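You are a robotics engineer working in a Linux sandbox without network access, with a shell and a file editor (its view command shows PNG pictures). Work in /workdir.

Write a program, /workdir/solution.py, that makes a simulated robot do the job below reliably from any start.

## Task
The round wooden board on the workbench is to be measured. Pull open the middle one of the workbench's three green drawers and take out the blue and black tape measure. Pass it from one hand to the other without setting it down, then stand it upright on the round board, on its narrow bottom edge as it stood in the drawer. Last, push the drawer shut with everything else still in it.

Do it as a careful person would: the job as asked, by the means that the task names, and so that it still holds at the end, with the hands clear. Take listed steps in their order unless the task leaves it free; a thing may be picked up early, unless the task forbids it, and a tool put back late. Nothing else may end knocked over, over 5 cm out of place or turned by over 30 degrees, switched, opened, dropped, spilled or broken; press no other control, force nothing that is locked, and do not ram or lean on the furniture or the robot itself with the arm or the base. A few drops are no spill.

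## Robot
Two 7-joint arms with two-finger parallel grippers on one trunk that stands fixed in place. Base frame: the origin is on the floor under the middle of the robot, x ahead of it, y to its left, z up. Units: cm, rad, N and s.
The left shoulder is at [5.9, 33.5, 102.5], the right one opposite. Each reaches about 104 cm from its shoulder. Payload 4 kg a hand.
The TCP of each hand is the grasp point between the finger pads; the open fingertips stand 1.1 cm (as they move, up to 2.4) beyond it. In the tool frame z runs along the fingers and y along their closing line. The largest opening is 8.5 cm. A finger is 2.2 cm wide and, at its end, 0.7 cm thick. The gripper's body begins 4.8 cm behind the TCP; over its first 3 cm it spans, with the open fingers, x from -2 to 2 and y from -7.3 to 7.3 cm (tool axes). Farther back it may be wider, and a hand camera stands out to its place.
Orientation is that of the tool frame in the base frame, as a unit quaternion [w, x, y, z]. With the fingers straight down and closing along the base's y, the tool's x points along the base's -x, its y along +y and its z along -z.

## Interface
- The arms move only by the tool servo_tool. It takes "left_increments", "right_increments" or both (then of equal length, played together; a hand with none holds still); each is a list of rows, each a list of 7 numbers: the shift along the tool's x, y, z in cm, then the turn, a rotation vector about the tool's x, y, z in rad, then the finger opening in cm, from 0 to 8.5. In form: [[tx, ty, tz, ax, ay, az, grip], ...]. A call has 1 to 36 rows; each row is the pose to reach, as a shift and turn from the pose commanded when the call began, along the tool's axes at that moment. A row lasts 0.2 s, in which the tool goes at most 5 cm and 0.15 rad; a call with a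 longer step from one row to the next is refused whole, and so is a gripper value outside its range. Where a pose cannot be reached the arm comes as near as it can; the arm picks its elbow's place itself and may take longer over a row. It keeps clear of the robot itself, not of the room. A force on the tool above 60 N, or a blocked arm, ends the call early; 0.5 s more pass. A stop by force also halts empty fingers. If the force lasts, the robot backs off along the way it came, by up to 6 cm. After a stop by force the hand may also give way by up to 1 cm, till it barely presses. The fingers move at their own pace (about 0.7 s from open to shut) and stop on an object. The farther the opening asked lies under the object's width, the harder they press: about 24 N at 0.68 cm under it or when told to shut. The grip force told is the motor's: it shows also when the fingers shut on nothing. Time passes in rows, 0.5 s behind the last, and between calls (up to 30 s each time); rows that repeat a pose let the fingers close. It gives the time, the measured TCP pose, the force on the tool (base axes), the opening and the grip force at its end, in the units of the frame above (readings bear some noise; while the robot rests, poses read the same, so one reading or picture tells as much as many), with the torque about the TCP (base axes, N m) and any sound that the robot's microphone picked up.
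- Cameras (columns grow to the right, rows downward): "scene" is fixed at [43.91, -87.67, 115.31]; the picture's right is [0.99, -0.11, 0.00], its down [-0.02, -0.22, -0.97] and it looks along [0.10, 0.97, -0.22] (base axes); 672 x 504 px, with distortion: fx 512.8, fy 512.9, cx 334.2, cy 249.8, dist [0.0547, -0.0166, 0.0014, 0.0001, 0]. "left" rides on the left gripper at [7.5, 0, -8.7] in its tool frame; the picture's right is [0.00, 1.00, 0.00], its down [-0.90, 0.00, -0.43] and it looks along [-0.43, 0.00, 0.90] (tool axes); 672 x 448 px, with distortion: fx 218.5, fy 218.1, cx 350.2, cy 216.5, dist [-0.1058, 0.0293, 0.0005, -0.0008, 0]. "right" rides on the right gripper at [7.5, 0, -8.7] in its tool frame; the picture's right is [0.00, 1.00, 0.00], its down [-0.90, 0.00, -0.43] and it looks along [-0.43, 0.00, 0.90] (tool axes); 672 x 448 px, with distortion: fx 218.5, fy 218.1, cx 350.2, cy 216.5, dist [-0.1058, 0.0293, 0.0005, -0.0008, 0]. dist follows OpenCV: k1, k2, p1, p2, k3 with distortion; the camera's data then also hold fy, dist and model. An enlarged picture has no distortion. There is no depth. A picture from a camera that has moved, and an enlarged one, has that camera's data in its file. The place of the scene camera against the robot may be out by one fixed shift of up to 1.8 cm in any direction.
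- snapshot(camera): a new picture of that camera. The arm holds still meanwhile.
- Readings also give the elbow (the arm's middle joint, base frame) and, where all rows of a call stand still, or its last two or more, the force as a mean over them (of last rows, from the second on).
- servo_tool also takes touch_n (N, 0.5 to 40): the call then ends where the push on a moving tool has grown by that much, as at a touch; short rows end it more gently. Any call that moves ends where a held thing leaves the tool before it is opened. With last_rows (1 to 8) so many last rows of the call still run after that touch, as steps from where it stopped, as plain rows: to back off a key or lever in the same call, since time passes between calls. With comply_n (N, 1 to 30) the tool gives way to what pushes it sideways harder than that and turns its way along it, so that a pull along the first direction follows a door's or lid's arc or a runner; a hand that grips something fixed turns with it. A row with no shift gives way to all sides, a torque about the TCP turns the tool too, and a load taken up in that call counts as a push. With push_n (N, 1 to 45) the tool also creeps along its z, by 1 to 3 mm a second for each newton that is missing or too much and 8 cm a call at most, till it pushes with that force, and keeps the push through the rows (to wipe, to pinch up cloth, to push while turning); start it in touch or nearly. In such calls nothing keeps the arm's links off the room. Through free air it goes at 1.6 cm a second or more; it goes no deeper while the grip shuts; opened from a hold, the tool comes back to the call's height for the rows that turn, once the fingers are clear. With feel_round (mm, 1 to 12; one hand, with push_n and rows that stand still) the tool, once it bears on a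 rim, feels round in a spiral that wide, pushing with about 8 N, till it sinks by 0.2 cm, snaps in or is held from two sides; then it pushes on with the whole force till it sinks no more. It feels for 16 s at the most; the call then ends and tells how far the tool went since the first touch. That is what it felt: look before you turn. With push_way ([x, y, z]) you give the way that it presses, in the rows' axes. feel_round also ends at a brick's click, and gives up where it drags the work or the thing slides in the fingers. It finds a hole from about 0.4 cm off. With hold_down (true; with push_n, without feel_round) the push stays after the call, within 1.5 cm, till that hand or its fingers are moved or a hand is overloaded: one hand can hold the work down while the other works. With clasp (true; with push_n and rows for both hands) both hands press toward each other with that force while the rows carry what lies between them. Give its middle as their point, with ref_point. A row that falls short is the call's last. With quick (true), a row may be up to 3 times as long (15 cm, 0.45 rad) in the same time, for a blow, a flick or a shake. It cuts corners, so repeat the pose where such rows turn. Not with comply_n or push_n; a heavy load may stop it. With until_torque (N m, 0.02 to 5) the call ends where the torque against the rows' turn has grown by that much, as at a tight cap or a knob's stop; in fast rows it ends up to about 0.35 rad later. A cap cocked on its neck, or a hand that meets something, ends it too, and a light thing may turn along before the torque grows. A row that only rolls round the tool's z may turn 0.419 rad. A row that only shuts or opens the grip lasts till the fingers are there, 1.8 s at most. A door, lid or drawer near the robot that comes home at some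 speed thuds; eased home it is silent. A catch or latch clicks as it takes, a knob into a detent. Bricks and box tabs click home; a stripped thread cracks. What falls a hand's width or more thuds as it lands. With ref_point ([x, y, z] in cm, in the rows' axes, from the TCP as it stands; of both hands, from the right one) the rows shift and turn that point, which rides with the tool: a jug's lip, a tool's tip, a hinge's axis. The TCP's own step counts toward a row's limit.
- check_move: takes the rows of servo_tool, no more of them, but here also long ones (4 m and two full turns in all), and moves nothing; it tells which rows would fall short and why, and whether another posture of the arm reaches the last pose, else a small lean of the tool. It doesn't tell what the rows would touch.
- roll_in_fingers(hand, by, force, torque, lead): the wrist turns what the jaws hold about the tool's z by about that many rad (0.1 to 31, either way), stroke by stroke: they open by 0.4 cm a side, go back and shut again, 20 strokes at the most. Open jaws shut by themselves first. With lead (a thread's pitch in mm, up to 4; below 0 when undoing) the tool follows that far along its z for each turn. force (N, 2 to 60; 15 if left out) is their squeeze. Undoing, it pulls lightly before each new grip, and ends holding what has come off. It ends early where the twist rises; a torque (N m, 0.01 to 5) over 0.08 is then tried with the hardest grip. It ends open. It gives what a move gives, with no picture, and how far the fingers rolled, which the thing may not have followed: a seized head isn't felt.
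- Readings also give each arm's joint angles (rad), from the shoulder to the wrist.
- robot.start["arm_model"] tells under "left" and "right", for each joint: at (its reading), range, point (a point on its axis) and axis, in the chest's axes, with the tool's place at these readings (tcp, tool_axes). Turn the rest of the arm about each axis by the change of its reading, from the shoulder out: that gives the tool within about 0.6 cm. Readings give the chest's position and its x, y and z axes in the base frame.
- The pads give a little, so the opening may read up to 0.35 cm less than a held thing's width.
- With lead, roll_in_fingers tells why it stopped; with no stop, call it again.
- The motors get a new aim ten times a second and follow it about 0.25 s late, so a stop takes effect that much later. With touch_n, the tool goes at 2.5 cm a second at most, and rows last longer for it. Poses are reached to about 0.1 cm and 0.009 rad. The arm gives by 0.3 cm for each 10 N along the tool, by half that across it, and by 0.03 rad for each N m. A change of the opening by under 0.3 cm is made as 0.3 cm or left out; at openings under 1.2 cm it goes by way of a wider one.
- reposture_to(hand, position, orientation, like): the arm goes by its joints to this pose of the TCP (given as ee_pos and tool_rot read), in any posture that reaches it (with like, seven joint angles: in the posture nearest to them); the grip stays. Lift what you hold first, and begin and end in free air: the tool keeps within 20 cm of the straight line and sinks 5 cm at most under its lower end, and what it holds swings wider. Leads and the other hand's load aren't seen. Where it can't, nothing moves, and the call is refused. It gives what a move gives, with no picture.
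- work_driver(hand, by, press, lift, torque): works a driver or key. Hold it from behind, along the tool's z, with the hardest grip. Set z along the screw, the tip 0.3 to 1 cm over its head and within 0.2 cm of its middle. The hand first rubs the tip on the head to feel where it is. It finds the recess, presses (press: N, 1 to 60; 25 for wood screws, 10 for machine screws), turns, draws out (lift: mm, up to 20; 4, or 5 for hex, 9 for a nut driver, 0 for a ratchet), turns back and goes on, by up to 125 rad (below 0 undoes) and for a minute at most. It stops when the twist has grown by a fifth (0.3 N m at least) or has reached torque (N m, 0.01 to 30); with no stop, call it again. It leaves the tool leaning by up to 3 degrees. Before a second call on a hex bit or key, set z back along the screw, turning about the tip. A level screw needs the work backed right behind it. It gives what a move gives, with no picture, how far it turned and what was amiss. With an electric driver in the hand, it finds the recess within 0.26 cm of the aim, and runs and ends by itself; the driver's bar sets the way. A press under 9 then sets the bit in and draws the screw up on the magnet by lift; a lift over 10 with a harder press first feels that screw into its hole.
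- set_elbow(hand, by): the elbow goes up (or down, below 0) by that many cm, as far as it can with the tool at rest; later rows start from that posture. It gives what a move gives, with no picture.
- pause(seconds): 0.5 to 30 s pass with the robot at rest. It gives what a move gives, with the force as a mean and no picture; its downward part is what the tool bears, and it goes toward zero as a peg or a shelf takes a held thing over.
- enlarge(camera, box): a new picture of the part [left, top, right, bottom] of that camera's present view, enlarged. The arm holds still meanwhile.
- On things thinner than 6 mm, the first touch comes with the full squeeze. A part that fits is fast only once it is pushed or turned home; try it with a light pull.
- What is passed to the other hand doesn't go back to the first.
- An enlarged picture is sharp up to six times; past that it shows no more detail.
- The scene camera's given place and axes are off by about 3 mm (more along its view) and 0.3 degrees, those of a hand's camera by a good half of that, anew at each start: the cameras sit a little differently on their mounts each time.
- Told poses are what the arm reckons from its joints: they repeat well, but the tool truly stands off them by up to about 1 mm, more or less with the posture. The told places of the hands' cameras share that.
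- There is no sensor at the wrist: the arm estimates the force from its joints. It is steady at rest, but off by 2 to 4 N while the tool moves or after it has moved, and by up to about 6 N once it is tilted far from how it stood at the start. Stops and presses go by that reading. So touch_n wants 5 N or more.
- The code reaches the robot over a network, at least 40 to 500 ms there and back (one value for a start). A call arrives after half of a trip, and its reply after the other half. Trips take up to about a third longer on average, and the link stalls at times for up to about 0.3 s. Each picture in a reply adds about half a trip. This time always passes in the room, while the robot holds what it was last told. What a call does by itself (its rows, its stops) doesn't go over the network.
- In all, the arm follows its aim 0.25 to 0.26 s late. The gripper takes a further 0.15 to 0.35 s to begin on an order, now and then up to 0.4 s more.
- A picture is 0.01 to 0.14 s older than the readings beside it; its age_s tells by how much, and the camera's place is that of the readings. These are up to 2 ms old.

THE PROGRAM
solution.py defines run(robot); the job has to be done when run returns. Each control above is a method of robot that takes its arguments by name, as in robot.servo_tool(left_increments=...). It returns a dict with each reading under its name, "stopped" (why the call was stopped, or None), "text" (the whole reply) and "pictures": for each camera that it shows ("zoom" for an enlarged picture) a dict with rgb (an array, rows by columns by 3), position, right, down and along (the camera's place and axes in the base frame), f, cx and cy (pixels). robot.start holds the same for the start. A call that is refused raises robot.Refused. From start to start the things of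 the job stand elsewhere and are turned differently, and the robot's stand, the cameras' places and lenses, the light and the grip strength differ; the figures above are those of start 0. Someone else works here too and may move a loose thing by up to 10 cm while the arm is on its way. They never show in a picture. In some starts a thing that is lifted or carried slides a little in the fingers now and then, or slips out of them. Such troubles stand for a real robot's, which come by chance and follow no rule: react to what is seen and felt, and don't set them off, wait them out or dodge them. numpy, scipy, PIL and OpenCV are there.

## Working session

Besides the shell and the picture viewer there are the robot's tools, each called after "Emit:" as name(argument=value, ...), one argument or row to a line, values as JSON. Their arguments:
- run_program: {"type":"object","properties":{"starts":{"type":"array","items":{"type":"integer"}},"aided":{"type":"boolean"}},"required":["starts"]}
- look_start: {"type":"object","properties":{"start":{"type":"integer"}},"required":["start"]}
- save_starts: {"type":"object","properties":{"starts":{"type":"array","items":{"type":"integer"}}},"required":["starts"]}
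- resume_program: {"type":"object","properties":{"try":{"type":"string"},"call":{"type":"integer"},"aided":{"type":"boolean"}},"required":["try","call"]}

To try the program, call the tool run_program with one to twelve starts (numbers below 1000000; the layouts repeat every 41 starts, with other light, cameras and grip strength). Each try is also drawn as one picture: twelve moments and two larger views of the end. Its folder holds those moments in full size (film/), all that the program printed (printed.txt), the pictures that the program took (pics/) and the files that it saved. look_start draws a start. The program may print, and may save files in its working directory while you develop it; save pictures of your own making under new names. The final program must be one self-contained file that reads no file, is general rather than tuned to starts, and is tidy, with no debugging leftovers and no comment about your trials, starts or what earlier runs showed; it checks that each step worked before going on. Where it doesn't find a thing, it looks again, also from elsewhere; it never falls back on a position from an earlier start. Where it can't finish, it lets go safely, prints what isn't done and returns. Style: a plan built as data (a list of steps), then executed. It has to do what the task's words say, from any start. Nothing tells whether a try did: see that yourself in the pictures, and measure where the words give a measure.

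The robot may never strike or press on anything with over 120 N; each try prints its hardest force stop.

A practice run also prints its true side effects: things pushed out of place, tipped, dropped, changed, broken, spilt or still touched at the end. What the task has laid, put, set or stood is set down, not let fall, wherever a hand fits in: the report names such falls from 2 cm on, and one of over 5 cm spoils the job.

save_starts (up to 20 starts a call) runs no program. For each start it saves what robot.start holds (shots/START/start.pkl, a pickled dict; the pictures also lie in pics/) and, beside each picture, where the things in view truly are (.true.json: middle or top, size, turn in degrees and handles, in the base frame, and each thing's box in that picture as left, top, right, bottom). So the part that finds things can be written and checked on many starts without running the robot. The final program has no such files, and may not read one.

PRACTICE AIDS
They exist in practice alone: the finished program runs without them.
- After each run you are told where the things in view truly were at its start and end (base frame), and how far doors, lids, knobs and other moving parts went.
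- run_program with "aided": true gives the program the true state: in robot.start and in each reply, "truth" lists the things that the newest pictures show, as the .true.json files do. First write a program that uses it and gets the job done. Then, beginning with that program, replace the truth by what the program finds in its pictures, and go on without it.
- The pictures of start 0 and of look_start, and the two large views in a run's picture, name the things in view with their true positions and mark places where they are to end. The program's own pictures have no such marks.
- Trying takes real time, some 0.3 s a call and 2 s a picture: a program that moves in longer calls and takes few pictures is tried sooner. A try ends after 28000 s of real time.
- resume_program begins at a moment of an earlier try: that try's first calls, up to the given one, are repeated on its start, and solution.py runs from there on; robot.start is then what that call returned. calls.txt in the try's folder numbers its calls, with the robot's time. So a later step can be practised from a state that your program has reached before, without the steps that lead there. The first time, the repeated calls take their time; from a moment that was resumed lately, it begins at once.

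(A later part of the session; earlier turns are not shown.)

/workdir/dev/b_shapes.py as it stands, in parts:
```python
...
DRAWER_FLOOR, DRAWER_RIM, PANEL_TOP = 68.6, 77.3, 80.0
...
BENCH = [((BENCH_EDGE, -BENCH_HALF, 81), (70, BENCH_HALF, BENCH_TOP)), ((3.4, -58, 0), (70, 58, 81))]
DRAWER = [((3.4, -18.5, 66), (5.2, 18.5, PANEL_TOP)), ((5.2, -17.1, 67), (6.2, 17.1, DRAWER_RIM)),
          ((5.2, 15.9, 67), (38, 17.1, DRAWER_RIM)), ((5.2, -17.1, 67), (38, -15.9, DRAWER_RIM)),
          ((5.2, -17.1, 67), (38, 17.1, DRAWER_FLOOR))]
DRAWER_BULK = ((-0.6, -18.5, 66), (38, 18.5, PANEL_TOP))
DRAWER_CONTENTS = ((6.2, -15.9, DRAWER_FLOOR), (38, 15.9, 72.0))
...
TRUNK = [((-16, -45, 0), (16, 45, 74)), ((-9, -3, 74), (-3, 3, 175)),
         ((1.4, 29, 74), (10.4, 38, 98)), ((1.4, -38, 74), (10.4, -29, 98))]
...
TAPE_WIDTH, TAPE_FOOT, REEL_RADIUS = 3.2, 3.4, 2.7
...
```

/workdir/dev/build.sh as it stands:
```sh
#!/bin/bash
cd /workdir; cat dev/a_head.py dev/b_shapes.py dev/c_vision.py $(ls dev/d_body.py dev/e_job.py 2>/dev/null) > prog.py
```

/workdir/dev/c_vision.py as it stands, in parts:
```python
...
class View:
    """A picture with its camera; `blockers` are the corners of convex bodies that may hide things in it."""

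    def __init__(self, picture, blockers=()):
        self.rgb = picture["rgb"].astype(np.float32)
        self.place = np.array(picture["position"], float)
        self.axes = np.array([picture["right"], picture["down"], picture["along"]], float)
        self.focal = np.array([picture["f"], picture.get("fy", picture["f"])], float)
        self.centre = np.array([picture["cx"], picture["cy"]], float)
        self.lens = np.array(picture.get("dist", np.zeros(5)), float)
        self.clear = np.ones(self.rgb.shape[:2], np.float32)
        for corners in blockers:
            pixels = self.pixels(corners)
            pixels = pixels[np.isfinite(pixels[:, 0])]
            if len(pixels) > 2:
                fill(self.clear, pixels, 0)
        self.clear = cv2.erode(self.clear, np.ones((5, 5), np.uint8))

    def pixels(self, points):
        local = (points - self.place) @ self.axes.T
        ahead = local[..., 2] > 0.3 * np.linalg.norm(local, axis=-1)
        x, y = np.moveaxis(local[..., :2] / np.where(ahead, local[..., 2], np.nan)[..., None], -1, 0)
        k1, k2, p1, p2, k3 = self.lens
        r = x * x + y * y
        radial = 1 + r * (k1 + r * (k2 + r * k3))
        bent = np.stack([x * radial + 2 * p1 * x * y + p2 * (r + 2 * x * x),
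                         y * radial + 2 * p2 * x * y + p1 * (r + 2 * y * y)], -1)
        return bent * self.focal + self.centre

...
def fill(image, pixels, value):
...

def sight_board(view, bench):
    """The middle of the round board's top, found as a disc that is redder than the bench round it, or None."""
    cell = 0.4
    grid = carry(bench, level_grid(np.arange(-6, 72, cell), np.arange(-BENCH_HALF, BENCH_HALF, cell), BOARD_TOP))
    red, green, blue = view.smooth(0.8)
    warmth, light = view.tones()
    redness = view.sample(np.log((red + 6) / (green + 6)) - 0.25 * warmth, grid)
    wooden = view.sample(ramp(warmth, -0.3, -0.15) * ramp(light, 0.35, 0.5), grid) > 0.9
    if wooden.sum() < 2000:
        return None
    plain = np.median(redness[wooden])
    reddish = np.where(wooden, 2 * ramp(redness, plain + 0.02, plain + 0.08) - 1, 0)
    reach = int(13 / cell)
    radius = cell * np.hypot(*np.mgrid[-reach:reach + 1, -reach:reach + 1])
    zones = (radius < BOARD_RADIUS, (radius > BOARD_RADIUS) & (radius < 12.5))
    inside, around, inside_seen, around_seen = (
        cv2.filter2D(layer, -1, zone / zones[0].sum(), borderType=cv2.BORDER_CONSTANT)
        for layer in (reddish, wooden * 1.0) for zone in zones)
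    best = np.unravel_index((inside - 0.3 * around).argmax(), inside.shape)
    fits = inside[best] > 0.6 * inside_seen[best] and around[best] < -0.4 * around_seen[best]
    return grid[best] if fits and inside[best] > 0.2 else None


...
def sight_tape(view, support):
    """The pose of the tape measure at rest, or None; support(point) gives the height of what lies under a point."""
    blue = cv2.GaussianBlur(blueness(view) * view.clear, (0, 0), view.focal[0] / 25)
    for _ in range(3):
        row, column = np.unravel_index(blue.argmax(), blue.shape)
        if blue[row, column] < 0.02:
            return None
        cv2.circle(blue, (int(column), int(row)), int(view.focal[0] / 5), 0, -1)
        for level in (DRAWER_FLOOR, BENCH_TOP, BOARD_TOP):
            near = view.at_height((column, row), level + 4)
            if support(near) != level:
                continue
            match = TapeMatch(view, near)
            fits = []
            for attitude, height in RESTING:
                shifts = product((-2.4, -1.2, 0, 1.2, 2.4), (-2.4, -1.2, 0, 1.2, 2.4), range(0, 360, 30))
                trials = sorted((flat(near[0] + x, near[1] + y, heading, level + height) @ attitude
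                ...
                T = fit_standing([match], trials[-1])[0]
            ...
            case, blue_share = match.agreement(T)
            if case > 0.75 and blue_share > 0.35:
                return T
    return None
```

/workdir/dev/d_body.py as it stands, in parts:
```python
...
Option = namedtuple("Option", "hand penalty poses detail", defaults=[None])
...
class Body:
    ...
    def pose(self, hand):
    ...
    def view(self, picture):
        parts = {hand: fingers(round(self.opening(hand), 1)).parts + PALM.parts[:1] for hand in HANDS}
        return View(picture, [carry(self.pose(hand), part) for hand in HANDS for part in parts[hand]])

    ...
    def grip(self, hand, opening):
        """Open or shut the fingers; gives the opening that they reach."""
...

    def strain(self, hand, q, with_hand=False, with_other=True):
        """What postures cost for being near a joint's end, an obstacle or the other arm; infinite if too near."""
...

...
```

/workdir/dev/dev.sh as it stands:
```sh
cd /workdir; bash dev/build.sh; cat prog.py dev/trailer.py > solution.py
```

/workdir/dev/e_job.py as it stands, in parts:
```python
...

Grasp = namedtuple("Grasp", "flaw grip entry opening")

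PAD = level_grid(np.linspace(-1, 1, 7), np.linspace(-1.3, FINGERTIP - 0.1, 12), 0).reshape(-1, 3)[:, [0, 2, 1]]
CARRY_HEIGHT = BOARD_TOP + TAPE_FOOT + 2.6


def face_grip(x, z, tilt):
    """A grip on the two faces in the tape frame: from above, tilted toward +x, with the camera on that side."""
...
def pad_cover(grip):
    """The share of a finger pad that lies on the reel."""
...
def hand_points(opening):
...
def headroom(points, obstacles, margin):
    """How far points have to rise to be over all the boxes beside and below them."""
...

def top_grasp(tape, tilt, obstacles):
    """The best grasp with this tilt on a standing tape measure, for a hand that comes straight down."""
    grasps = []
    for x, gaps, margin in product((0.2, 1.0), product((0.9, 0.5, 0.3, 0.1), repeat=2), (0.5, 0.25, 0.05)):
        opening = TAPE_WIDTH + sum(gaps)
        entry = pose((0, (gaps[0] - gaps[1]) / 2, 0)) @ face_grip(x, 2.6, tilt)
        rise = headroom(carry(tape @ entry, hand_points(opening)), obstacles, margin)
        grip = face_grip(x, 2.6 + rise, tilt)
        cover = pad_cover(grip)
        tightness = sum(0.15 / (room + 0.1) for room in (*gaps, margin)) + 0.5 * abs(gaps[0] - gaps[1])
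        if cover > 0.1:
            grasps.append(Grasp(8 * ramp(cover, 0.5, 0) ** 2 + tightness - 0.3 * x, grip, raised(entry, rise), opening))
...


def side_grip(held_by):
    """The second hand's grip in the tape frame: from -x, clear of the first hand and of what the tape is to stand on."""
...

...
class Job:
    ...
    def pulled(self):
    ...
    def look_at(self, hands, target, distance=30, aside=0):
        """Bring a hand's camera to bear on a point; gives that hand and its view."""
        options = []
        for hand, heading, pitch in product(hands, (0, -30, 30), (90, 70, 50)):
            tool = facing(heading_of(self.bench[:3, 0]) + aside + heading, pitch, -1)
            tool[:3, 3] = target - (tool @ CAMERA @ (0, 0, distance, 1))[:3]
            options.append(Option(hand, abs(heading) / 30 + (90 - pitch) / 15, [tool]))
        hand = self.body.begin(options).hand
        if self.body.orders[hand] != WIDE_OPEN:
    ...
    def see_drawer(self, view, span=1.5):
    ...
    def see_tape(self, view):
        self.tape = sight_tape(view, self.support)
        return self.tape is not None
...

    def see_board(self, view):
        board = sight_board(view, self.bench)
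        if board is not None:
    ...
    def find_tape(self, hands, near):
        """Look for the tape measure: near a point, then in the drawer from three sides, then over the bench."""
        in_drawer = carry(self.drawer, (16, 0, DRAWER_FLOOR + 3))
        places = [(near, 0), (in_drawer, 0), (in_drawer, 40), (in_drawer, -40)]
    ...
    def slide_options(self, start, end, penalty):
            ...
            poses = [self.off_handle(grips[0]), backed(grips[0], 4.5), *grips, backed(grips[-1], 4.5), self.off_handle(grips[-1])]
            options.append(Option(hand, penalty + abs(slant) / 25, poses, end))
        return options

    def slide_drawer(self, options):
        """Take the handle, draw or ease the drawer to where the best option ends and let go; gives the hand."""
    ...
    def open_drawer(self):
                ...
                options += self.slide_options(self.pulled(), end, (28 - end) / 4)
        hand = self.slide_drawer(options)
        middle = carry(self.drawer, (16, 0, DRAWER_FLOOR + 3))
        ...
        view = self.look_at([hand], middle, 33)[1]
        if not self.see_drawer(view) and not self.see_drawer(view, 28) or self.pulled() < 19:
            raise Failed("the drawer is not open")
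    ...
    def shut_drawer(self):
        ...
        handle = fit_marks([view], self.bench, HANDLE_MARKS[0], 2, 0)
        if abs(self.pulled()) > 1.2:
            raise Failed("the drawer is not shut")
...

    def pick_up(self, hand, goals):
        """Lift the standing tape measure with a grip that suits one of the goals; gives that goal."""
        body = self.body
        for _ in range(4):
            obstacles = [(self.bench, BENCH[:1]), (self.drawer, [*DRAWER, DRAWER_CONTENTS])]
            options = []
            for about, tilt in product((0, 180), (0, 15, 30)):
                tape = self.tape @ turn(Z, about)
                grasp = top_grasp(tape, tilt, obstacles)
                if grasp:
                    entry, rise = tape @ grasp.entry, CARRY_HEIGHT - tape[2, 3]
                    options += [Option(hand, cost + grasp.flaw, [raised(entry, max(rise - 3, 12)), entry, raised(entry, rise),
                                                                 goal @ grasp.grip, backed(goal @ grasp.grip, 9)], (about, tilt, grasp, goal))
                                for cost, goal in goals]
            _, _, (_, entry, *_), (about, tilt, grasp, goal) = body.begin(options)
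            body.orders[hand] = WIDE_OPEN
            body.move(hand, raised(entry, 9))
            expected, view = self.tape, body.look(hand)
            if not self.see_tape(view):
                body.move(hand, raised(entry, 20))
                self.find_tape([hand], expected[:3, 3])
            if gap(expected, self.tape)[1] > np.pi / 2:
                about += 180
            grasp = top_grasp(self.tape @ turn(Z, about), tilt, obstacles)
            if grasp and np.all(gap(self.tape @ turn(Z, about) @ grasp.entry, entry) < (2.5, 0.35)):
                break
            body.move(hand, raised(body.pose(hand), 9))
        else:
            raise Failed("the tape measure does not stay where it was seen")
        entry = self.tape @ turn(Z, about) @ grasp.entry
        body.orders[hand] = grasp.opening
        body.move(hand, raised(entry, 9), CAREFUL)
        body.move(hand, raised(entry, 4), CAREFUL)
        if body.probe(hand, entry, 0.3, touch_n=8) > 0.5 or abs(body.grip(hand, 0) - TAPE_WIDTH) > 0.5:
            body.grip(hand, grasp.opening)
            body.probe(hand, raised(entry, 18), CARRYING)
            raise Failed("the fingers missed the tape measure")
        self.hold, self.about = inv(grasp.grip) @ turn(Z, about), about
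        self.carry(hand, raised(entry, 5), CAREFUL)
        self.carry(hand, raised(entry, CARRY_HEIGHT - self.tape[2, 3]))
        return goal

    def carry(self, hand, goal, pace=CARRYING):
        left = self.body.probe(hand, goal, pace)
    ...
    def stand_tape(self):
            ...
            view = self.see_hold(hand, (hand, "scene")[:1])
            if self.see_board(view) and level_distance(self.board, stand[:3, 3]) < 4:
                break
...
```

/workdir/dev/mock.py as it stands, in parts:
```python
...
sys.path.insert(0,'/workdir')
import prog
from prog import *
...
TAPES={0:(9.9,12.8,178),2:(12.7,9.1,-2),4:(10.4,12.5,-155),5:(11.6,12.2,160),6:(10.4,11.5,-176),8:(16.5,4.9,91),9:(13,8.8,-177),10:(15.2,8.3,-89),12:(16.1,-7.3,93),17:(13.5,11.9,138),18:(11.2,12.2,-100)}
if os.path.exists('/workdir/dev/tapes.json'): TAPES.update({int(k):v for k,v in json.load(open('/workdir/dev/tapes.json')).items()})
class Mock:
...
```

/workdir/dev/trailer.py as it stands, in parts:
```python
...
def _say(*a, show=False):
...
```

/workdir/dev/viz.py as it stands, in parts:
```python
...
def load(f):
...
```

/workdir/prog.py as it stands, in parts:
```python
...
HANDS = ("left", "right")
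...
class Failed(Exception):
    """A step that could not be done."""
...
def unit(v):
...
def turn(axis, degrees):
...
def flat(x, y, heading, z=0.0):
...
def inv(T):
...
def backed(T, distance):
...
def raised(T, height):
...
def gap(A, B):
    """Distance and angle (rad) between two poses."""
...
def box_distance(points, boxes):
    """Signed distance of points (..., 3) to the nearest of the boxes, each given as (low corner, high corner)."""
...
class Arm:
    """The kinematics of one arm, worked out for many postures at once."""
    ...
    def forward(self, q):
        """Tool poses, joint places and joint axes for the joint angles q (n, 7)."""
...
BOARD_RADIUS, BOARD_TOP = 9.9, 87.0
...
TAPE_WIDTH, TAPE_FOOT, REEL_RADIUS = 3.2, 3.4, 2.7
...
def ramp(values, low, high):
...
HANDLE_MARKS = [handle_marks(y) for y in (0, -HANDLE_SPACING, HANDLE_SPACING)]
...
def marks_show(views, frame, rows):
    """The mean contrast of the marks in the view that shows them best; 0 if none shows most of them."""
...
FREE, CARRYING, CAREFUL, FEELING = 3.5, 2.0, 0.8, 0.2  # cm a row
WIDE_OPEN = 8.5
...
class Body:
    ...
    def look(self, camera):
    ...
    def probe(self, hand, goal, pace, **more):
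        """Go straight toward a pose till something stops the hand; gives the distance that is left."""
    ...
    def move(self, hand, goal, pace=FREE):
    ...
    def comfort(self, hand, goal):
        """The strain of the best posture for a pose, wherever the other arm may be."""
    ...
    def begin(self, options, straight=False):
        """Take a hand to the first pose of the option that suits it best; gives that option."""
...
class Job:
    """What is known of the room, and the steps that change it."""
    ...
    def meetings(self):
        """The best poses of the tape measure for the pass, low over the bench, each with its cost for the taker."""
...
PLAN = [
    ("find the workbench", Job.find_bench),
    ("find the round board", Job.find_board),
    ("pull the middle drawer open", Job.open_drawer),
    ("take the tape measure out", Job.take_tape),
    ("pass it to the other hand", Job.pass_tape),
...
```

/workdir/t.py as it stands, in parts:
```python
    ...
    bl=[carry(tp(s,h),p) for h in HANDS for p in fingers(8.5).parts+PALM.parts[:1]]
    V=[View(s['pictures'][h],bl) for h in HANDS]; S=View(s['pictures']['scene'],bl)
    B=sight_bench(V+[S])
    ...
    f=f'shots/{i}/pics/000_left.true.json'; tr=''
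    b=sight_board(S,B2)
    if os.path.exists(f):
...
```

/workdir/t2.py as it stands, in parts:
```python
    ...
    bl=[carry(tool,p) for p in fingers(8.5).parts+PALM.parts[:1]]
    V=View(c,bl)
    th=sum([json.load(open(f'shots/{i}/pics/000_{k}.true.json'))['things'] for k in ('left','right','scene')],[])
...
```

View /workdir/m.png

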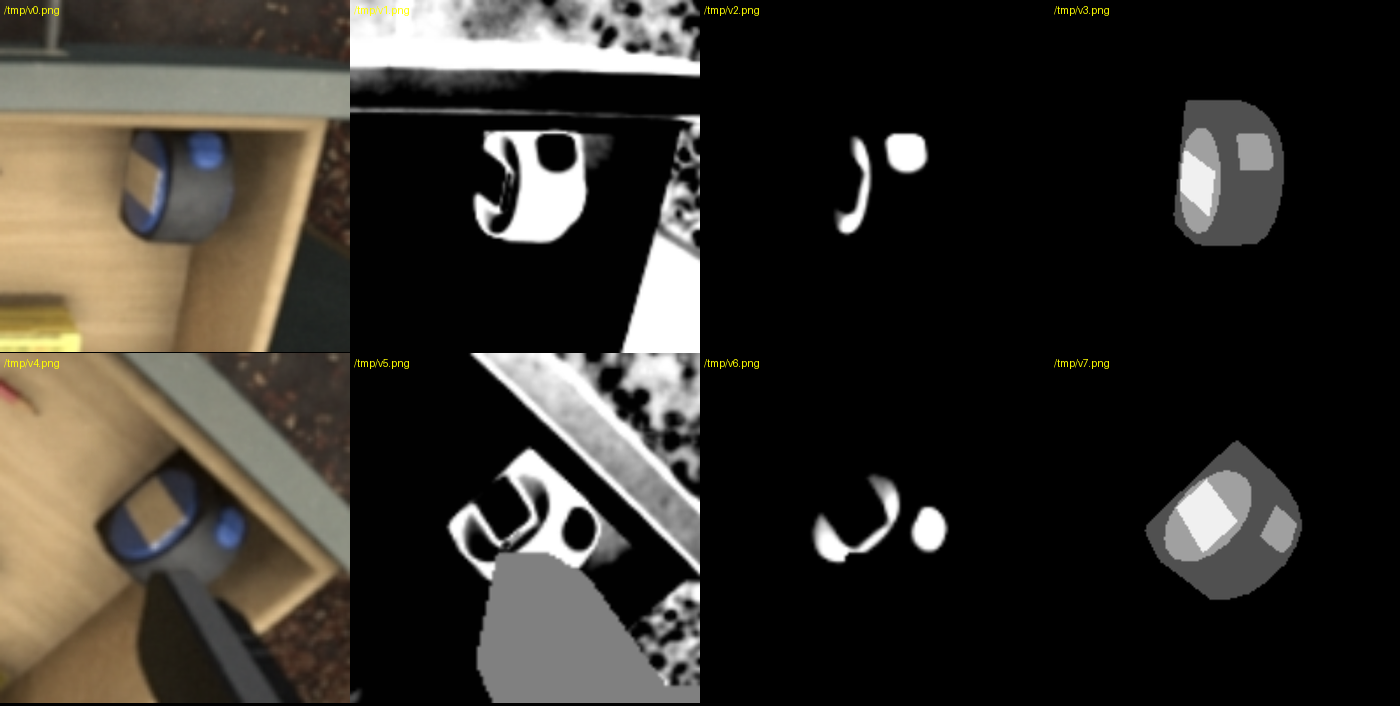

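```bash
cd /workdir; python3 - <<'E'
s=open('dev/c_vision.py').read()
s=s.replace('''    """A picture with its camera; `blockers` are the corners of convex bodies that may hide things in it."""

    def __init__(self, picture, blockers=()):''','''    """A picture with its camera, and the mask of what is not hidden in it."""

    def __init__(self, picture):''')
a=s.index('        for corners in blockers:'); b=s.index('    def pixels(self')
s=s[:a]+'''
    def hide(self, bodies):
        """Leave out what lies behind convex bodies, each given by its corners."""
        hidden = np.zeros_like(self.clear)
        for corners in bodies:
            pixels = self.pixels(corners)
            pixels = pixels[np.isfinite(pixels[:, 0])]
            if len(pixels) > 2:
                fill(hidden, pixels, 1)
        self.clear *= 1 - cv2.dilate(hidden, np.ones((5, 5), np.uint8))
        return self

'''+s[b:]
s=s.replace("def sight_board(view, bench):","def sight_board(view, bench, least_share):").replace("inside[best] > 0.2 else","inside[best] > least_share else").replace("if case > 0.75 and","if case > 0.7 and")
open('dev/c_vision.py','w').write(s)
s=open('dev/b_shapes.py').read()
s=s.replace('''DRAWER = [((3.4, -18.5, 66), (5.2, 18.5, PANEL_TOP)), ((5.2, -17.1, 67), (6.2, 17.1, DRAWER_RIM)),
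          ((5.2, 15.9, 67), (38, 17.1, DRAWER_RIM)), ((5.2, -17.1, 67), (38, -15.9, DRAWER_RIM)),
          ((5.2, -17.1, 67), (38, 17.1, DRAWER_FLOOR))]''','''DRAWER_RIMS = [((3.4, -18.5, 75.5), (5.2, 18.5, PANEL_TOP)), ((5.2, -17.1, 75.5), (6.2, 17.1, DRAWER_RIM)),
               ((5.2, 15.9, 75.5), (38, 17.1, DRAWER_RIM)), ((5.2, -17.1, 75.5), (38, -15.9, DRAWER_RIM))]''')
open('dev/b_shapes.py','w').write(s)
s=open('dev/d_body.py').read()
s=s.replace("return View(picture, [carry(self.pose(hand), part) for hand in HANDS for part in parts[hand]])","return View(picture).hide(carry(self.pose(hand), part) for hand in HANDS for part in parts[hand])")
open('dev/d_body.py','w').write(s)
s=open('dev/e_job.py').read()
s=s.replace("[*DRAWER, DRAWER_CONTENTS]","[*DRAWER_RIMS, DRAWER_CONTENTS]")
s=s.replace('''        self.tape = sight_tape(view, self.support)''','''        view.hide(carry(self.drawer, list(product(*zip(*box)))) for box in DRAWER_RIMS)
        self.tape = sight_tape(view, self.support)''')
s=s.replace('''    def see_board(self, view):
        board = sight_board(view, self.bench)''','''    def see_board(self, view, least_share=0.35):
        board = sight_board(view, self.bench, least_share)''')
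s=s.replace("if self.see_board(view) and level","if self.see_board(view, 0.07) and level")
s=s.replace("(16, 0, DRAWER_FLOOR + 3)","(20, 0, DRAWER_FLOOR + 3)")
s=s.replace('''    for x, gaps, margin in product((0.2, 1.0), product((0.9, 0.5, 0.3, 0.1), repeat=2), (0.5, 0.25, 0.05)):
        opening = TAPE_WIDTH + sum(gaps)
        entry = pose((0, (gaps[0] - gaps[1]) / 2, 0)) @ face_grip(x, 2.6, tilt)
''','''    stances = [(0, gaps) for gaps in product((0.9, 0.5, 0.3, 0.1), repeat=2)] + [(lean, (0.8, 0.8)) for lean in (-10, -5, 5, 10)]
    for x, (lean, gaps), margin in product((0.2, 1.0), stances, (0.5, 0.25, 0.05)):
        opening = TAPE_WIDTH + sum(gaps)
        entry = pose((0, (gaps[0] - gaps[1]) / 2, 2)) @ turn(X, lean) @ face_grip(x, 0.6, tilt)
''').replace("+ 0.5 * abs(gaps[0] - gaps[1])\n","+ 0.5 * abs(gaps[0] - gaps[1]) + abs(lean) / 4\n")
s=s.replace('''            options.append(Option(hand, penalty + abs(slant) / 25, poses, end))
''','''            if box_distance(carry(grips[-1], hand_points(3.4)), TRUNK).min() > 2.5:
                options.append(Option(hand, penalty + abs(slant) / 25, poses, end))
''')
a=s.index('        options = []\n        for end in (28, 25.5'); b=s.index('        hand = self.slide_drawer(options)')
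s=s[:a]+'''        options = []
        for end in np.arange(28, 20, -1):
            front = carry(self.bench, np.linspace((3.4 - end, -18.5, 70), (3.4 - end, 18.5, 70), 20))
            if len(options) < 60 and box_distance(front, TRUNK).min() > 1.5:
                options += self.slide_options(self.pulled(), end, (28 - end) / 3)
'''+s[b:]
open('dev/e_job.py','w').write(s)
import json
json.dump({1:(14.3,10.1,60),3:(13.6,8.4,-169),13:(12.4,9.3,130),14:(9.95,12.09,68),26:(15.6,-2.5,-91)},open('dev/tapes.json','w'))
E
sed -i 's/V=View(c,bl)/V=View(c).hide(bl)/' t2.py; sed -i "s/View(s\['pictures'\]\[h\],bl)/View(s['pictures'][h]).hide(bl)/; s/View(s\['pictures'\]\['scene'\],bl)/View(s['pictures']['scene']).hide(bl)/; s/sight_board(S,B2)/sight_board(S,B2,.35)/" t.py
bash dev/dev.sh; cat > t3.py <<'E'
from dev.off import *
s=pickle.load(open('shots/3/start.pkl','rb')); T=Arm(s,'left').forward(np.array([[1.11,1.08,-0.62,1.83,1.21,1.29,2.11]]))[0][0]
print(T, box_distance(carry(T,hand_points(1.0)),TRUNK).min(),box_distance(carry(T,hand_points(3.4)),TRUNK).min())
ob=[(flat(28,0,0),BENCH[:1]),(np.eye(4),[*DRAWER_RIMS,DRAWER_CONTENTS])]
for about,tilt in product((0,180),(-30,-15,0,15,30)):
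    g=top_grasp(flat(9.95,12.09,68,72)@turn(Z,about),tilt,ob); print(about,tilt,g and (g.flaw,g.grip[2,3],g.opening))
E
python3 t3.py; python3 dev/mock.py 3 14 26 13
```

```text
[[-0.18  0.82  0.55 25.52]
 [ 0.95 -0.    0.31 -2.14]
 [ 0.26  0.57 -0.78 73.25]
 [ 0.    0.    0.    1.  ]] 1.0791036836703651 1.040623235549086
0 -30 None
0 -15 None
0 0 (np.float64(4.711725738342552), np.float64(3.690101589307963), 4.800000000000001)
0 15 (np.float64(3.865286510896965), np.float64(3.8891999507847346), 4.800000000000001)
0 30 (np.float64(5.726100511139916), np.float64(4.279798353370557), 4.0)
180 -30 (np.float64(4.878393141243169), np.float64(3.9103192277184804), 4.2)
180 -15 None
180 0 None
180 15 None
180 30 None
3 [13.6, 8.4, -169] open:l2.1,r3.1s,r0.1,l0.6 s=23 take:r2.1s,l3.6s pass:r1.0s stan:l0.3,r0.5 clea:r0.4 shut:l1.4s,r1.8 clea:l1.2s t=125 n=52 cpu=9
14 [9.95, 12.09, 68] open:l1.0s,r-,l1.2 s=28 FAILED take the tape measure out: no clear way for the arm ['r5.5s', 'l-'] t=28 n=12 cpu=4
26 [15.6, -2.5, -91] open:l-,r2.7s,l0.1,r0.9 s=23 take:l4.3s,r7.2s pass:l1.8s stan:r0.7s,l1.1 clea:l0.6s shut:l2.6s,r1.6s clea:l0.1,r0.4 t=130 n=55 cpu=8
13 [12.4, 9.3, 130] open:l1.3s,r4.3s,r0.2,l1.2 s=28 take:r5.3s,l7.1 pass:r2.1s stan:l0.2,r1.3 clea:r0.7 shut:l1.4s,r2.2s clea:l0.4 t=126 n=50 cpu=8
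```

```bash
cd /workdir; python3 - <<'E'
s=open('dev/e_job.py').read()
a=s.index('def top_grasp'); b=s.index('def side_grip')
s=s[:a]+'''def top_grasp(tape, style, obstacles):
    """The best grasp of a style on a standing tape measure, for a hand that comes straight down; None if there is none."""
    about, tilt, lean = style
    half, grasps = turn(Z, about), []
    gap_pairs = [(0.8, 0.8), (0.5, 0.5)] if lean else product((0.9, 0.5, 0.3, 0.1), repeat=2)
    for x, gaps, margin in product((0.2, 1.0), gap_pairs, (0.5, 0.25, 0.05)):
        opening = TAPE_WIDTH + sum(gaps)
        entry = tape @ half @ pose((0, (gaps[0] - gaps[1]) / 2, 2)) @ turn(X, lean) @ face_grip(x, 0.6, tilt)
        rise = headroom(carry(entry, hand_points(opening)), obstacles, margin)
        grip = face_grip(x, 2.6 + rise, tilt)
        tightness = sum(0.15 / (room + 0.1) for room in (*gaps, margin)) + 0.5 * abs(gaps[0] - gaps[1]) + abs(lean) / 4
        if pad_cover(grip) > 0.1:
            flaw = 8 * ramp(pad_cover(grip), 0.5, 0) ** 2 + tightness - 0.3 * x
            grasps.append(Grasp(flaw, style, grip, raised(entry, rise), opening))
    return min(grasps, key=lambda grasp: grasp.flaw, default=None)


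'''+s[b:]
s=s.replace('"flaw grip entry opening"','"flaw style grip entry opening"')
a=s.index('    def pick_up'); b=s.index('    def carry(self')
s=s[:a]+'''    def pick_up(self, hand, goals):
        """Lift the standing tape measure with a grip that suits one of the goals; gives that goal."""
        body = self.body
        for _ in range(4):
            obstacles = [(self.bench, BENCH[:1]), (self.drawer, [*DRAWER_RIMS, DRAWER_CONTENTS])]
            rise = CARRY_HEIGHT - self.tape[2, 3]
            grasps = (top_grasp(self.tape, style, obstacles) for style in product((0, 180), (0, 15, 30), (0, -5, 5, -10, 10)))
            grasps = sorted(filter(None, grasps), key=lambda grasp: grasp.flaw + body.comfort(hand, grasp.entry))
            grasp, goal = body.begin([
                Option(hand, cost + grasp.flaw, [raised(grasp.entry, max(rise - 5, 12)), grasp.entry, raised(grasp.entry, rise),
                                                 goal @ grasp.grip, backed(goal @ grasp.grip, 9)], (grasp, goal))
                for grasp in grasps[:8] for cost, goal in goals]).detail
            body.orders[hand] = WIDE_OPEN
            body.move(hand, raised(grasp.entry, 9))
            expected, planned, (about, tilt, lean) = self.tape, grasp.entry, grasp.style
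            if not self.see_tape(body.look(hand)):
                body.move(hand, raised(planned, 16))
                self.find_tape([hand], expected[:3, 3])
                continue
            if gap(expected, self.tape)[1] > np.pi / 2:
                about += 180
            grasp = top_grasp(self.tape, (about, tilt, lean), obstacles)
            if grasp and np.all(gap(grasp.entry, planned) < (2.5, 0.35)):
                break
            body.move(hand, raised(planned, 16))
        else:
            raise Failed("the tape measure does not stay where it was seen")
        entry = grasp.entry
        body.orders[hand] = grasp.opening
        body.move(hand, raised(entry, 9), CAREFUL)
        body.move(hand, raised(entry, 4), CAREFUL)
        if body.probe(hand, entry, 0.3, touch_n=8) > 0.5 or abs(body.grip(hand, 0) - TAPE_WIDTH) > 0.5:
            body.grip(hand, grasp.opening)
            body.probe(hand, raised(entry, 16), CARRYING)
            raise Failed("the fingers missed the tape measure")
        self.hold, self.about = inv(grasp.grip) @ turn(Z, about), about
        self.carry(hand, raised(entry, 5), CAREFUL)
        self.carry(hand, raised(entry, rise))
        return goal

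'''+s[b:]
s=s.replace("np.arange(28, 20, -1)","np.arange(30, 20, -1)").replace("(28 - end) / 3","(30 - end) / 3").replace("self.see_drawer(view, 28)","self.see_drawer(view, 30)")
s=s.replace('''        if abs(self.pulled()) > 1.2:''','''        _say("shut", self.pulled(), (inv(self.bench) @ handle)[:3, 3], marks_show([view], handle, HANDLE_MARKS[0]))
        if abs(self.pulled()) > 1.2:''')
open('dev/e_job.py','w').write(s)
E
sed -i 's/^import prog$/import prog; prog._say=lambda *a:0/' dev/mock.py; bash dev/dev.sh; python3 dev/mock.py 3 14 26 13 0 9
```

```text
3 [13.6, 8.4, -169] open:l2.8,r3.8s,r0.1,l0.6 s=23 take:r2.1s,l3.6s pass:r1.0s stan:l0.3,r0.5 clea:r0.4 shut:l1.4s,r1.8 clea:l1.2s t=125 n=52 cpu=10
14 [9.95, 12.09, 68] open:l1.0s,r-,l1.2 s=30 FAILED take the tape measure out: no clear way for the arm ['r5.5s', 'l-'] t=29 n=12 cpu=4
26 [15.6, -2.5, -91] open:l-,r3.3s,l0.1,r0.9 s=23 take:l4.3s,r7.2s pass:l1.8s stan:r0.7s,l1.1 clea:l0.6s shut:l2.6s,r1.6s clea:l0.1,r0.4 t=130 n=55 cpu=9
13 [12.4, 9.3, 130] open:l1.7s,r4.5s,r0.2,l0.9 s=29 take:r5.3s,l6.6 pass:r2.1s stan:l0.2,r1.3 clea:r0.7 shut:l1.4s,r2.2s clea:l0.4 t=125 n=50 cpu=10
0 (9.9, 12.8, 178) open:l1.1,r1.7,r0.2,l0.5 s=28 take:r1.8s,l5.3 pass:r0.9 stan:l0.2,r1.8 clea:r0.2 shut:l1.2s,r2.1s clea:l0.4 t=111 n=46 cpu=9
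9 (13, 8.8, -177) open:l0.5,r0.9,r0.2,l0.5 s=30 take:r2.5s,l3.6s pass:r0.6s stan:l0.2,r0.5 clea:r0.3 shut:l1.2s,r1.9s clea:l0.4 t=117 n=48 cpu=10
```

```bash
cd /workdir; cat > t3.py <<'E'
import sys; sys.path.insert(0,'dev')
from mock import *
m=Mock(14); job=Job(m); job.see_drawer=lambda *a:True
job.see_tape=lambda v:setattr(job,'tape',job.drawer@flat(9.95,12.09,68,72)) or True
for n,st in PLAN[:3]: st(job)
job.giver,job.taker='left','right'; job.board=np.array([92.5,-19.1,87]); b=job.body
ob=[(job.bench, BENCH[:1]), (job.drawer, [*DRAWER_RIMS, DRAWER_CONTENTS])]
print(job.tape[:3,3])
for st in product((0, 180), (-15,0, 15, 30), (0, -5, 5, -10, 10)):
    g=top_grasp(job.tape,st,ob)
    if g: print(st,round(g.flaw,1),g.opening,[round(b.comfort('left',raised(g.entry,h)),1) for h in (0,16,21)])
for c,p in job.meetings(): print(round(c,1),carry(inv(job.bench),p[:3,3]),p[:3,0],p[:3,2],[round(b.comfort('left',p@face_grip(1,3.7,t)),1) for t in (0,15)])
E
python3 t3.py
```

```text
[74.92 37.83 72.  ]
(0, 0, 5) 6.0 4.2 [np.float64(1.1), inf, inf]
(0, 0, 10) 3.7 4.2 [np.float64(2.0), inf, inf]
(0, 15, 0) 4.2 4.2 [inf, inf, inf]
(0, 15, 5) 3.9 4.800000000000001 [inf, inf, inf]
(0, 15, 10) 3.4 4.2 [inf, inf, inf]
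(0, 30, 0) 5.7 4.0 [inf, inf, inf]
(0, 30, 5) 5.8 4.2 [inf, inf, inf]
(0, 30, 10) 4.7 4.2 [inf, inf, inf]
(180, -15, -10) 3.9 4.2 [inf, inf, inf]
(180, 0, -10) 8.9 4.2 [np.float64(1.1), inf, inf]
5.5 [ 10. -12.  93.] [0.77 0.64 0.  ] [-0.45  0.53  0.72] [np.float64(0.0), np.float64(0.0)]
5.6 [10.  0. 93.] [0.42 0.91 0.  ] [-0.63  0.29  0.72] [np.float64(0.0), np.float64(0.0)]
6.1 [ 10. -24.  93.] [0.97 0.26 0.  ] [-0.18  0.67  0.72] [np.float64(0.0), np.float64(0.7)]
7.3 [ 10. -24.  93.] [0.77 0.64 0.  ] [-0.24  0.29  0.93] [np.float64(0.0), np.float64(1.5)]
```

```bash
cd /workdir; python3 - <<'E'
s=open('dev/e_job.py').read()
a=s.index('            grasps = sorted(filter(None'); b=s.index('            expected, planned')
s=s[:a]+'''            grasps = sorted(filter(None, grasps), key=lambda grasp: grasp.flaw + body.comfort(hand, raised(grasp.entry, HOVER)))
            options = []
            for grasp, back, (cost, goal) in product(grasps[:6], (0, 25), goals):
                hover, lifted = raised(grasp.entry, HOVER), body.leaned_back(hand, raised(grasp.entry, max(rise, 12)), back)
                poses = [lifted, hover, grasp.entry, hover, lifted, goal @ grasp.grip, backed(goal @ grasp.grip, 9)]
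                options.append(Option(hand, cost + grasp.flaw + back / 25, poses, (grasp, goal)))
            _, _, (lifted, hover, *_), (grasp, goal) = body.begin(options)
            body.orders[hand] = WIDE_OPEN
            body.move(hand, hover)
'''+s[b:]
s=s.replace("body.move(hand, raised(planned, 16))","body.move(hand, lifted)")
s=s.replace("        body.move(hand, raised(entry, 9), CAREFUL)\n","        body.move(hand, raised(entry, HOVER), CAREFUL)\n")
s=s.replace("body.probe(hand, raised(entry, 16), CARRYING)","body.move(hand, raised(entry, HOVER), CAREFUL)\n            body.move(hand, lifted)")
s=s.replace('''        self.carry(hand, raised(entry, 5), CAREFUL)
        self.carry(hand, raised(entry, rise))''','''        self.carry(hand, raised(entry, HOVER), CAREFUL)
        self.carry(hand, lifted)''')
s=s.replace("CARRY_HEIGHT = BOARD_TOP + TAPE_FOOT + 2.6\n","CARRY_HEIGHT = BOARD_TOP + TAPE_FOOT + 2.6\nHOVER = 8\n")
open('dev/e_job.py','w').write(s)
s=open('dev/d_body.py').read()
s=s.replace('''    def strain(self''','''    def leaned_back(self, hand, T, degrees):
        """A tool pose with the wrist leaned toward the shoulder, which lengthens the reach."""
        across = unit(np.cross(T[:3, 3] - self.arms[hand].shoulder, Z))
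        return pose(T[:3, 3], (turn(across, degrees) @ T)[:3, :3])

    def strain(self''')
open('dev/d_body.py','w').write(s)
E
bash dev/dev.sh; python3 dev/mock.py 3 14 26 13 0 9
```

```text
3 [13.6, 8.4, -169] open:l2.8,r3.8s,r0.1,l0.6 s=23 take:r2.1s,l3.6s pass:r1.0s stan:l0.3,r0.5 clea:r0.4 shut:l1.4s,r1.8 clea:l1.2s t=125 n=52 cpu=10
14 [9.95, 12.09, 68] open:l1.0s,r-,l1.2 s=30 take:r5.5s,l14.0 pass:r2.6s stan:l0.4,r1.4 clea:r0.3 shut:l0.8,r- clea:l0.3 t=116 n=47 cpu=8
26 [15.6, -2.5, -91] open:l-,r3.3s,l0.1,r0.9 s=23 take:l4.3s,r7.2s pass:l1.8s stan:r0.7s,l1.1 clea:l0.6s shut:l2.6s,r1.6s clea:l0.1,r0.4 t=131 n=55 cpu=10
13 [12.4, 9.3, 130] open:l1.7s,r4.5s,r0.2,l0.9 s=29 take:r5.3s,l6.6 pass:r2.1s stan:l0.2,r1.3 clea:r0.7 shut:l1.4s,r2.2s clea:l0.4 t=126 n=50 cpu=10
0 (9.9, 12.8, 178) open:l1.1,r1.7,r0.2,l0.5 s=28 take:r1.8s,l5.3 pass:r0.9 stan:l0.2,r1.8 clea:r0.2 shut:l1.2s,r2.1s clea:l0.4 t=112 n=46 cpu=9
9 (13, 8.8, -177) open:l0.5,r0.9,r0.2,l0.5 s=30 take:r2.5s,l3.5s pass:r0.6s stan:l0.2,r0.5 clea:r0.3 shut:l1.3s,r1.9s clea:l0.4 t=118 n=48 cpu=11
```

Emit:
run_program(
  starts=[44,55,67,48,52,56,57,60],
  aided=true,
)

```text
start 44: the program ran to its end; ended at 154 s after 59 calls; force stops 0; side effects: none; picture: runs/013_start44/film.png
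truly, at the start (base frame, cm): measuring drawer middle [71.9, -2.0, 71.5], slid to 0.0 (shut 0.0, open 32.0); cherry cheese board middle [90.4, -17.9, 86.0], turned 5.0 degrees; hand brush middle [81.5, -48.9, 88.9], turned 92.0 degrees; lathe parts drawer middle [71.9, -39.2, 71.5], slid to 0.0 (shut 0.0, open 32.0)
truly, at the end (base frame, cm): measuring drawer middle [71.9, -2.0, 71.5], slid to -0.0 (shut 0.0, open 32.0); tape measure middle [91.2, -17.8, 90.3], turned 10.0 degrees; cherry cheese board middle [90.4, -17.9, 86.0], turned 5.0 degrees; rest clamp lever middle [58.3, 72.2, 95.0], turned to 0.0 degrees (shut 0.0, open 70.0); tool rest middle [55.4, 78.4, 103.6], turned to -0.0 degrees (shut -30.0, open 10.0); base clamp lever middle [57.8, 70.3, 80.6], turned to 0.0 degrees (shut 0.0, open 60.0)
truly, parts that move: measuring drawer slides from 0 (shut) to 320 (open) mm: 0 at the start, 0 to 228.4 on the way, -0 at the end; lathe parts drawer slides from 0 (shut) to 320 (open) mm: 0 at the start, 0 to 0 on the way, 0 at the end; abrasives drawer slides from 0 (shut) to 320 (open) mm: 0 at the start, 0 to 0 on the way, 0 at the end; calliper leg turns from 0 (shut) to 70 (open) degrees: 0 at the start, 0 to 0 on the way, 0 at the end; finishes cupboard door turns from 0 (shut) to 105 (open) degrees: 0 at the start, 0 to 0 on the way, 0 at the end; rest clamp lever turns from 0 (shut) to 70 (open) degrees: 0 at the start, 0 to 0 on the way, 0 at the end; tool rest turns from -30 (shut) to 10 (open) degrees: -0 at the start, -0 to -0 on the way, -0 at the end; base clamp lever turns from 0 (shut) to 60 (open) degrees: 0 at the start, 0 to 0 on the way, 0 at the end
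Done.

start 55: the program ran to its end; ended at 108 s after 48 calls; force stops 0; side effects: none; picture: runs/013_start55/film.png
truly, at the start (base frame, cm): measuring drawer middle [95.4, 0.8, 71.5], slid to 0.0 (shut 0.0, open 32.0); cherry cheese board middle [92.5, -19.1, 86.0], turned 36.0 degrees; hand brush middle [69.0, -39.2, 88.9], turned 47.0 degrees
truly, at the end (base frame, cm): measuring drawer middle [74.3, 21.9, 71.5], slid to 29.82 (shut 0.0, open 32.0); tape measure middle [92.7, -19.3, 90.3], turned -31.0 degrees; cherry cheese board middle [92.5, -19.1, 86.0], turned 36.0 degrees; hand brush middle [69.0, -39.2, 88.9], turned 47.0 degrees; dust mask middle [86.3, -41.0, 88.2], turned 45.0 degrees; sanding disc middle [110.5, -0.5, 85.6], turned -127.0 degrees; lathe parts drawer middle [69.1, -25.5, 71.5], slid to 0.0 (shut 0.0, open 32.0); pencil middle [97.9, -42.8, 85.4], turned 48.0 degrees; sanding block middle [116.7, -15.1, 86.4], turned 141.0 degrees; calliper leg middle [85.0, 7.7, 68.9], turned to 0.0 degrees (shut 0.0, open 70.0); outside callipers middle [83.8, 11.5, 68.9], turned 45.0 degrees; paint brush middle [116.3, -27.2, 85.7], turned 49.0 degrees; sanding disc middle [115.6, 4.6, 85.6], turned -136.0 degrees; disc tray middle [115.6, 4.6, 85.9], turned 45.0 degrees; sanding block middle [122.5, -8.4, 86.4], turned 136.0 degrees
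truly, parts that move: measuring drawer slides from 0 (shut) to 320 (open) mm: 0 at the start, 0 to 298.2 on the way, 298.2 at the end; calliper leg turns from 0 (shut) to 70 (open) degrees: 0 at the start, 0 to 0 on the way, 0 at the end; lathe parts drawer slides from 0 (shut) to 320 (open) mm: 0 at the start, 0 to 0 on the way, 0 at the end
stand it on the round board: the tape measure does not stand on the board
Not done: stand it on the round board; move the hands away; push the drawer shut; clear the hands

start 67: the program ran to its end; ended at 187 s after 72 calls; force stops 0; side effects: none; picture: runs/013_start67/film.png
truly, at the start (base frame, cm): 
truly, at the end (base frame, cm): measuring drawer middle [59.3, 49.4, 71.5], slid to 0.0 (shut 0.0, open 32.0); tape measure middle [71.2, 48.4, 90.3], turned 13.0 degrees; cherry cheese board middle [71.1, 48.4, 86.0], turned -51.0 degrees; tool rest middle [-9.1, 94.6, 103.6], turned to -0.0 degrees (shut -30.0, open 10.0); rest clamp lever middle [-2.8, 92.3, 95.0], turned to 0.0 degrees (shut 0.0, open 70.0); hook magnet middle [-30.1, 78.2, 107.7], turned 45.0 degrees; red-capped centre marker middle [-31.6, 74.8, 107.2], turned 45.0 degrees; base clamp lever middle [-1.7, 90.6, 80.6], turned to 0.0 degrees (shut 0.0, open 60.0); tool rest base middle [-16.1, 102.0, 88.1], slid to 0.0 (shut -11.0, open 2.0); cherry bowl blank middle [-22.1, 105.8, 108.0], turned 135.0 degrees; belt door middle [-42.8, 66.6, 103.0], turned to 0.0 degrees (shut 0.0, open 85.0); live centre middle [-14.0, 113.2, 108.0], turned to -0.0 degrees (shut 0.0, open 360.0)
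truly, parts that move: measuring drawer slides from 0 (shut) to 320 (open) mm: 219.4 at the start, 0 to 219.4 on the way, 0 at the end; rest clamp lever turns from 0 (shut) to 70 (open) degrees: 0 at the start, 0 to 0 on the way, 0 at the end; tool rest turns from -30 (shut) to 10 (open) degrees: -0 at the start, -0 to -0 on the way, -0 at the end; sanding pad turns from 0 (shut) to 360 (open) degrees: -0 at the start, -0 to -0 on the way, -0 at the end; base clamp lever turns from 0 (shut) to 60 (open) degrees: 0 at the start, 0 to 0 on the way, 0 at the end; abrasives drawer slides from 0 (shut) to 320 (open) mm: 0 at the start, 0 to 0 on the way, 0 at the end; drill trigger slides from 0 (shut) to 8 (open) mm: -0 at the start, -0 to -0 on the way, -0 at the end; calliper leg turns from 0 (shut) to 70 (open) degrees: 0 at the start, 0 to 0 on the way, 0 at the end
[57 139s] REFUSED reposture_to it found no way there; nothing moved
Done.

start 48: the program ran to its end; ended at 173 s after 62 calls; force stops 0; side effects: none; picture: runs/013_start48/film.png
truly, at the start (base frame, cm): measuring drawer middle [71.9, 3.0, 71.5], slid to 0.0 (shut 0.0, open 32.0); cherry cheese board middle [93.5, -12.5, 86.0], turned 90.0 degrees
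truly, at the end (base frame, cm): measuring drawer middle [71.9, 3.0, 71.5], slid to 0.0 (shut 0.0, open 32.0); tape measure middle [93.5, -12.6, 90.3], turned -8.0 degrees; cherry cheese board middle [93.5, -12.5, 86.0], turned 90.0 degrees; tool rest middle [55.4, 83.4, 103.6], turned to -0.0 degrees (shut -30.0, open 10.0); rest clamp lever middle [58.3, 77.2, 95.0], turned to 0.0 degrees (shut 0.0, open 70.0); base clamp lever middle [57.8, 75.3, 80.6], turned to 0.0 degrees (shut 0.0, open 60.0); hand brush middle [81.5, -43.9, 88.9], turned 92.0 degrees
truly, parts that move: measuring drawer slides from 0 (shut) to 320 (open) mm: 0 at the start, 0 to 230.8 on the way, 0 at the end; lathe parts drawer slides from 0 (shut) to 320 (open) mm: 0 at the start, 0 to 0 on the way, 0 at the end; tool rest turns from -30 (shut) to 10 (open) degrees: -0 at the start, -0 to -0 on the way, -0 at the end; rest clamp lever turns from 0 (shut) to 70 (open) degrees: 0 at the start, 0 to 0 on the way, 0 at the end; base clamp lever turns from 0 (shut) to 60 (open) degrees: 0 at the start, 0 to 0 on the way, 0 at the end; abrasives drawer slides from 0 (shut) to 320 (open) mm: 0 at the start, 0 to 0 on the way, 0 at the end; finishes cupboard door turns from 0 (shut) to 105 (open) degrees: 0 at the start, 0 to 0 on the way, 0 at the end
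Done.

start 52: the program ran to its end; ended at 23 s after 8 calls; force stops 0; side effects: none; picture: runs/013_start52/film.png
truly, at the start (base frame, cm): measuring drawer middle [71.9, 13.0, 71.5], slid to 0.0 (shut 0.0, open 32.0); cherry cheese board middle [87.6, 0.2, 86.0], turned -9.0 degrees; sanding disc middle [83.5, 30.0, 85.6], turned -91.0 degrees; disc tray middle [83.5, 30.0, 85.9], turned 90.0 degrees
truly, at the end (base frame, cm): measuring drawer middle [48.7, 13.0, 71.5], slid to 23.22 (shut 0.0, open 32.0); tape measure middle [38.5, 25.1, 71.9], turned 118.0 degrees; cherry cheese board middle [87.6, 0.2, 86.0], turned -9.0 degrees; pencil middle [39.3, 8.0, 69.0], turned 95.0 degrees; folding rule middle [48.3, 10.0, 70.3], turned 90.0 degrees; ruler middle [54.8, 13.0, 68.7], turned 90.0 degrees; outside callipers middle [62.8, 12.4, 68.9], turned 90.0 degrees; sanding disc middle [83.5, 30.0, 85.6], turned -91.0 degrees; disc tray middle [83.5, 30.0, 85.9], turned 90.0 degrees
truly, parts that move: measuring drawer slides from 0 (shut) to 320 (open) mm: 0 at the start, 0 to 232.2 on the way, 232.2 at the end
pull the middle drawer open: the right hand did not get through: out of reach
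Not done: pull the middle drawer open; take the tape measure out; pass it to the other hand; stand it on the round board; move the hands away; push the drawer shut; clear the hands

start 56: the program ran to its end; ended at 9 s after 6 calls; force stops 0; side effects: none; picture: runs/013_start56/film.png
truly, at the start (base frame, cm): 
truly, at the end (base frame, cm): 
truly, parts that move: measuring drawer slides from 0 (shut) to 320 (open) mm: 0 at the start, 0 to 0 on the way, 0 at the end; lathe parts drawer slides from 0 (shut) to 320 (open) mm: 0 at the start, 0 to 0 on the way, 0 at the end
find the round board: the round board is not to be seen
Not done: find the round board; pull the middle drawer open; take the tape measure out; pass it to the other hand; stand it on the round board; move the hands away; push the drawer shut; clear the hands

start 57: the program ran to its end; ended at 154 s after 58 calls; force stops 0; side effects: none; picture: runs/013_start57/film.png
truly, at the start (base frame, cm): measuring drawer middle [71.9, 13.0, 71.5], slid to -0.0 (shut 0.0, open 32.0); cherry cheese board middle [93.5, -2.5, 86.0], turned 90.0 degrees
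truly, at the end (base frame, cm): measuring drawer middle [71.9, 13.0, 71.5], slid to 0.0 (shut 0.0, open 32.0); tape measure middle [93.5, -2.6, 90.3], turned -160.0 degrees; cherry cheese board middle [93.5, -2.5, 86.0], turned 90.0 degrees; round magnet middle [30.0, 96.8, 88.4], turned 0.0 degrees; tool rest middle [55.4, 93.3, 103.6], turned to -0.0 degrees (shut -30.0, open 10.0); rest clamp lever middle [58.3, 87.2, 95.0], turned to 0.0 degrees (shut 0.0, open 70.0); hand brush middle [81.5, -34.0, 88.9], turned 92.0 degrees
truly, parts that move: measuring drawer slides from 0 (shut) to 320 (open) mm: -0 at the start, -0 to 229.3 on the way, 0 at the end; rest clamp lever turns from 0 (shut) to 70 (open) degrees: 0 at the start, 0 to 0 on the way, 0 at the end; tool rest turns from -30 (shut) to 10 (open) degrees: -0 at the start, -0 to -0 on the way, -0 at the end; abrasives drawer slides from 0 (shut) to 320 (open) mm: 0 at the start, 0 to 0 on the way, 0 at the end; finishes cupboard door turns from 0 (shut) to 105 (open) degrees: 0 at the start, 0 to 0 on the way, 0 at the end; lathe parts drawer slides from 0 (shut) to 320 (open) mm: 0 at the start, 0 to 0 on the way, 0 at the end
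Done.

start 60: the program ran to its end; ended at 110 s after 40 calls; force stops 0; side effects: tape is still touched; picture: runs/013_start60/film.png
truly, at the start (base frame, cm): measuring drawer middle [81.9, 13.0, 71.5], slid to 0.0 (shut 0.0, open 32.0); cherry cheese board middle [86.1, -6.7, 86.0], turned 79.0 degrees
truly, at the end (base frame, cm): measuring drawer middle [52.0, 13.0, 71.5], slid to 29.89 (shut 0.0, open 32.0); tape measure middle [85.5, -6.0, 94.2], turned -160.0 degrees; cherry cheese board middle [86.1, -6.7, 86.0], turned 79.0 degrees; hand brush middle [91.5, -33.9, 88.9], turned 92.0 degrees; dust mask middle [105.0, -23.0, 88.2], turned 90.0 degrees; lathe parts drawer middle [81.9, -24.2, 71.5], slid to 0.0 (shut 0.0, open 32.0); sanding disc middle [93.5, 22.8, 85.6], turned -82.0 degrees; pencil middle [114.5, -16.0, 85.4], turned 93.0 degrees; calliper leg middle [69.6, 10.6, 68.9], turned to 0.0 degrees (shut 0.0, open 70.0); outside callipers middle [66.1, 12.4, 68.9], turned 90.0 degrees; sanding block middle [108.2, 16.9, 86.4], turned -174.0 degrees; paint brush middle [116.5, 8.0, 85.7], turned 94.0 degrees; sanding disc middle [93.5, 30.0, 85.6], turned -91.0 degrees; disc tray middle [93.5, 30.0, 85.9], turned 90.0 degrees; sanding block middle [107.6, 25.7, 86.4], turned -179.0 degrees; ruler middle [58.1, 13.0, 68.7], turned 90.0 degrees
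truly, parts that move: measuring drawer slides from 0 (shut) to 320 (open) mm: 0 at the start, 0 to 298.9 on the way, 298.9 at the end; abrasives drawer slides from 0 (shut) to 320 (open) mm: 0 at the start, 0 to 0 on the way, 0 at the end; lathe parts drawer slides from 0 (shut) to 320 (open) mm: 0 at the start, 0 to 0 on the way, 0 at the end; finishes cupboard door turns from 0 (shut) to 105 (open) degrees: 0 at the start, 0 to 0 on the way, 0 at the end; timber cupboard door turns from 0 (shut) to 105 (open) degrees: 0 at the start, 0 to 0 on the way, 0 at the end; calliper leg turns from 0 (shut) to 70 (open) degrees: 0 at the start, 0 to 0 on the way, 0 at the end; belt door turns from 0 (shut) to 85 (open) degrees: 0 at the start, 0 to 0 on the way, 0 at the end
stand it on the round board: the round board is not to be seen
Not done: stand it on the round board; move the hands away; push the drawer shut; clear the hands
```

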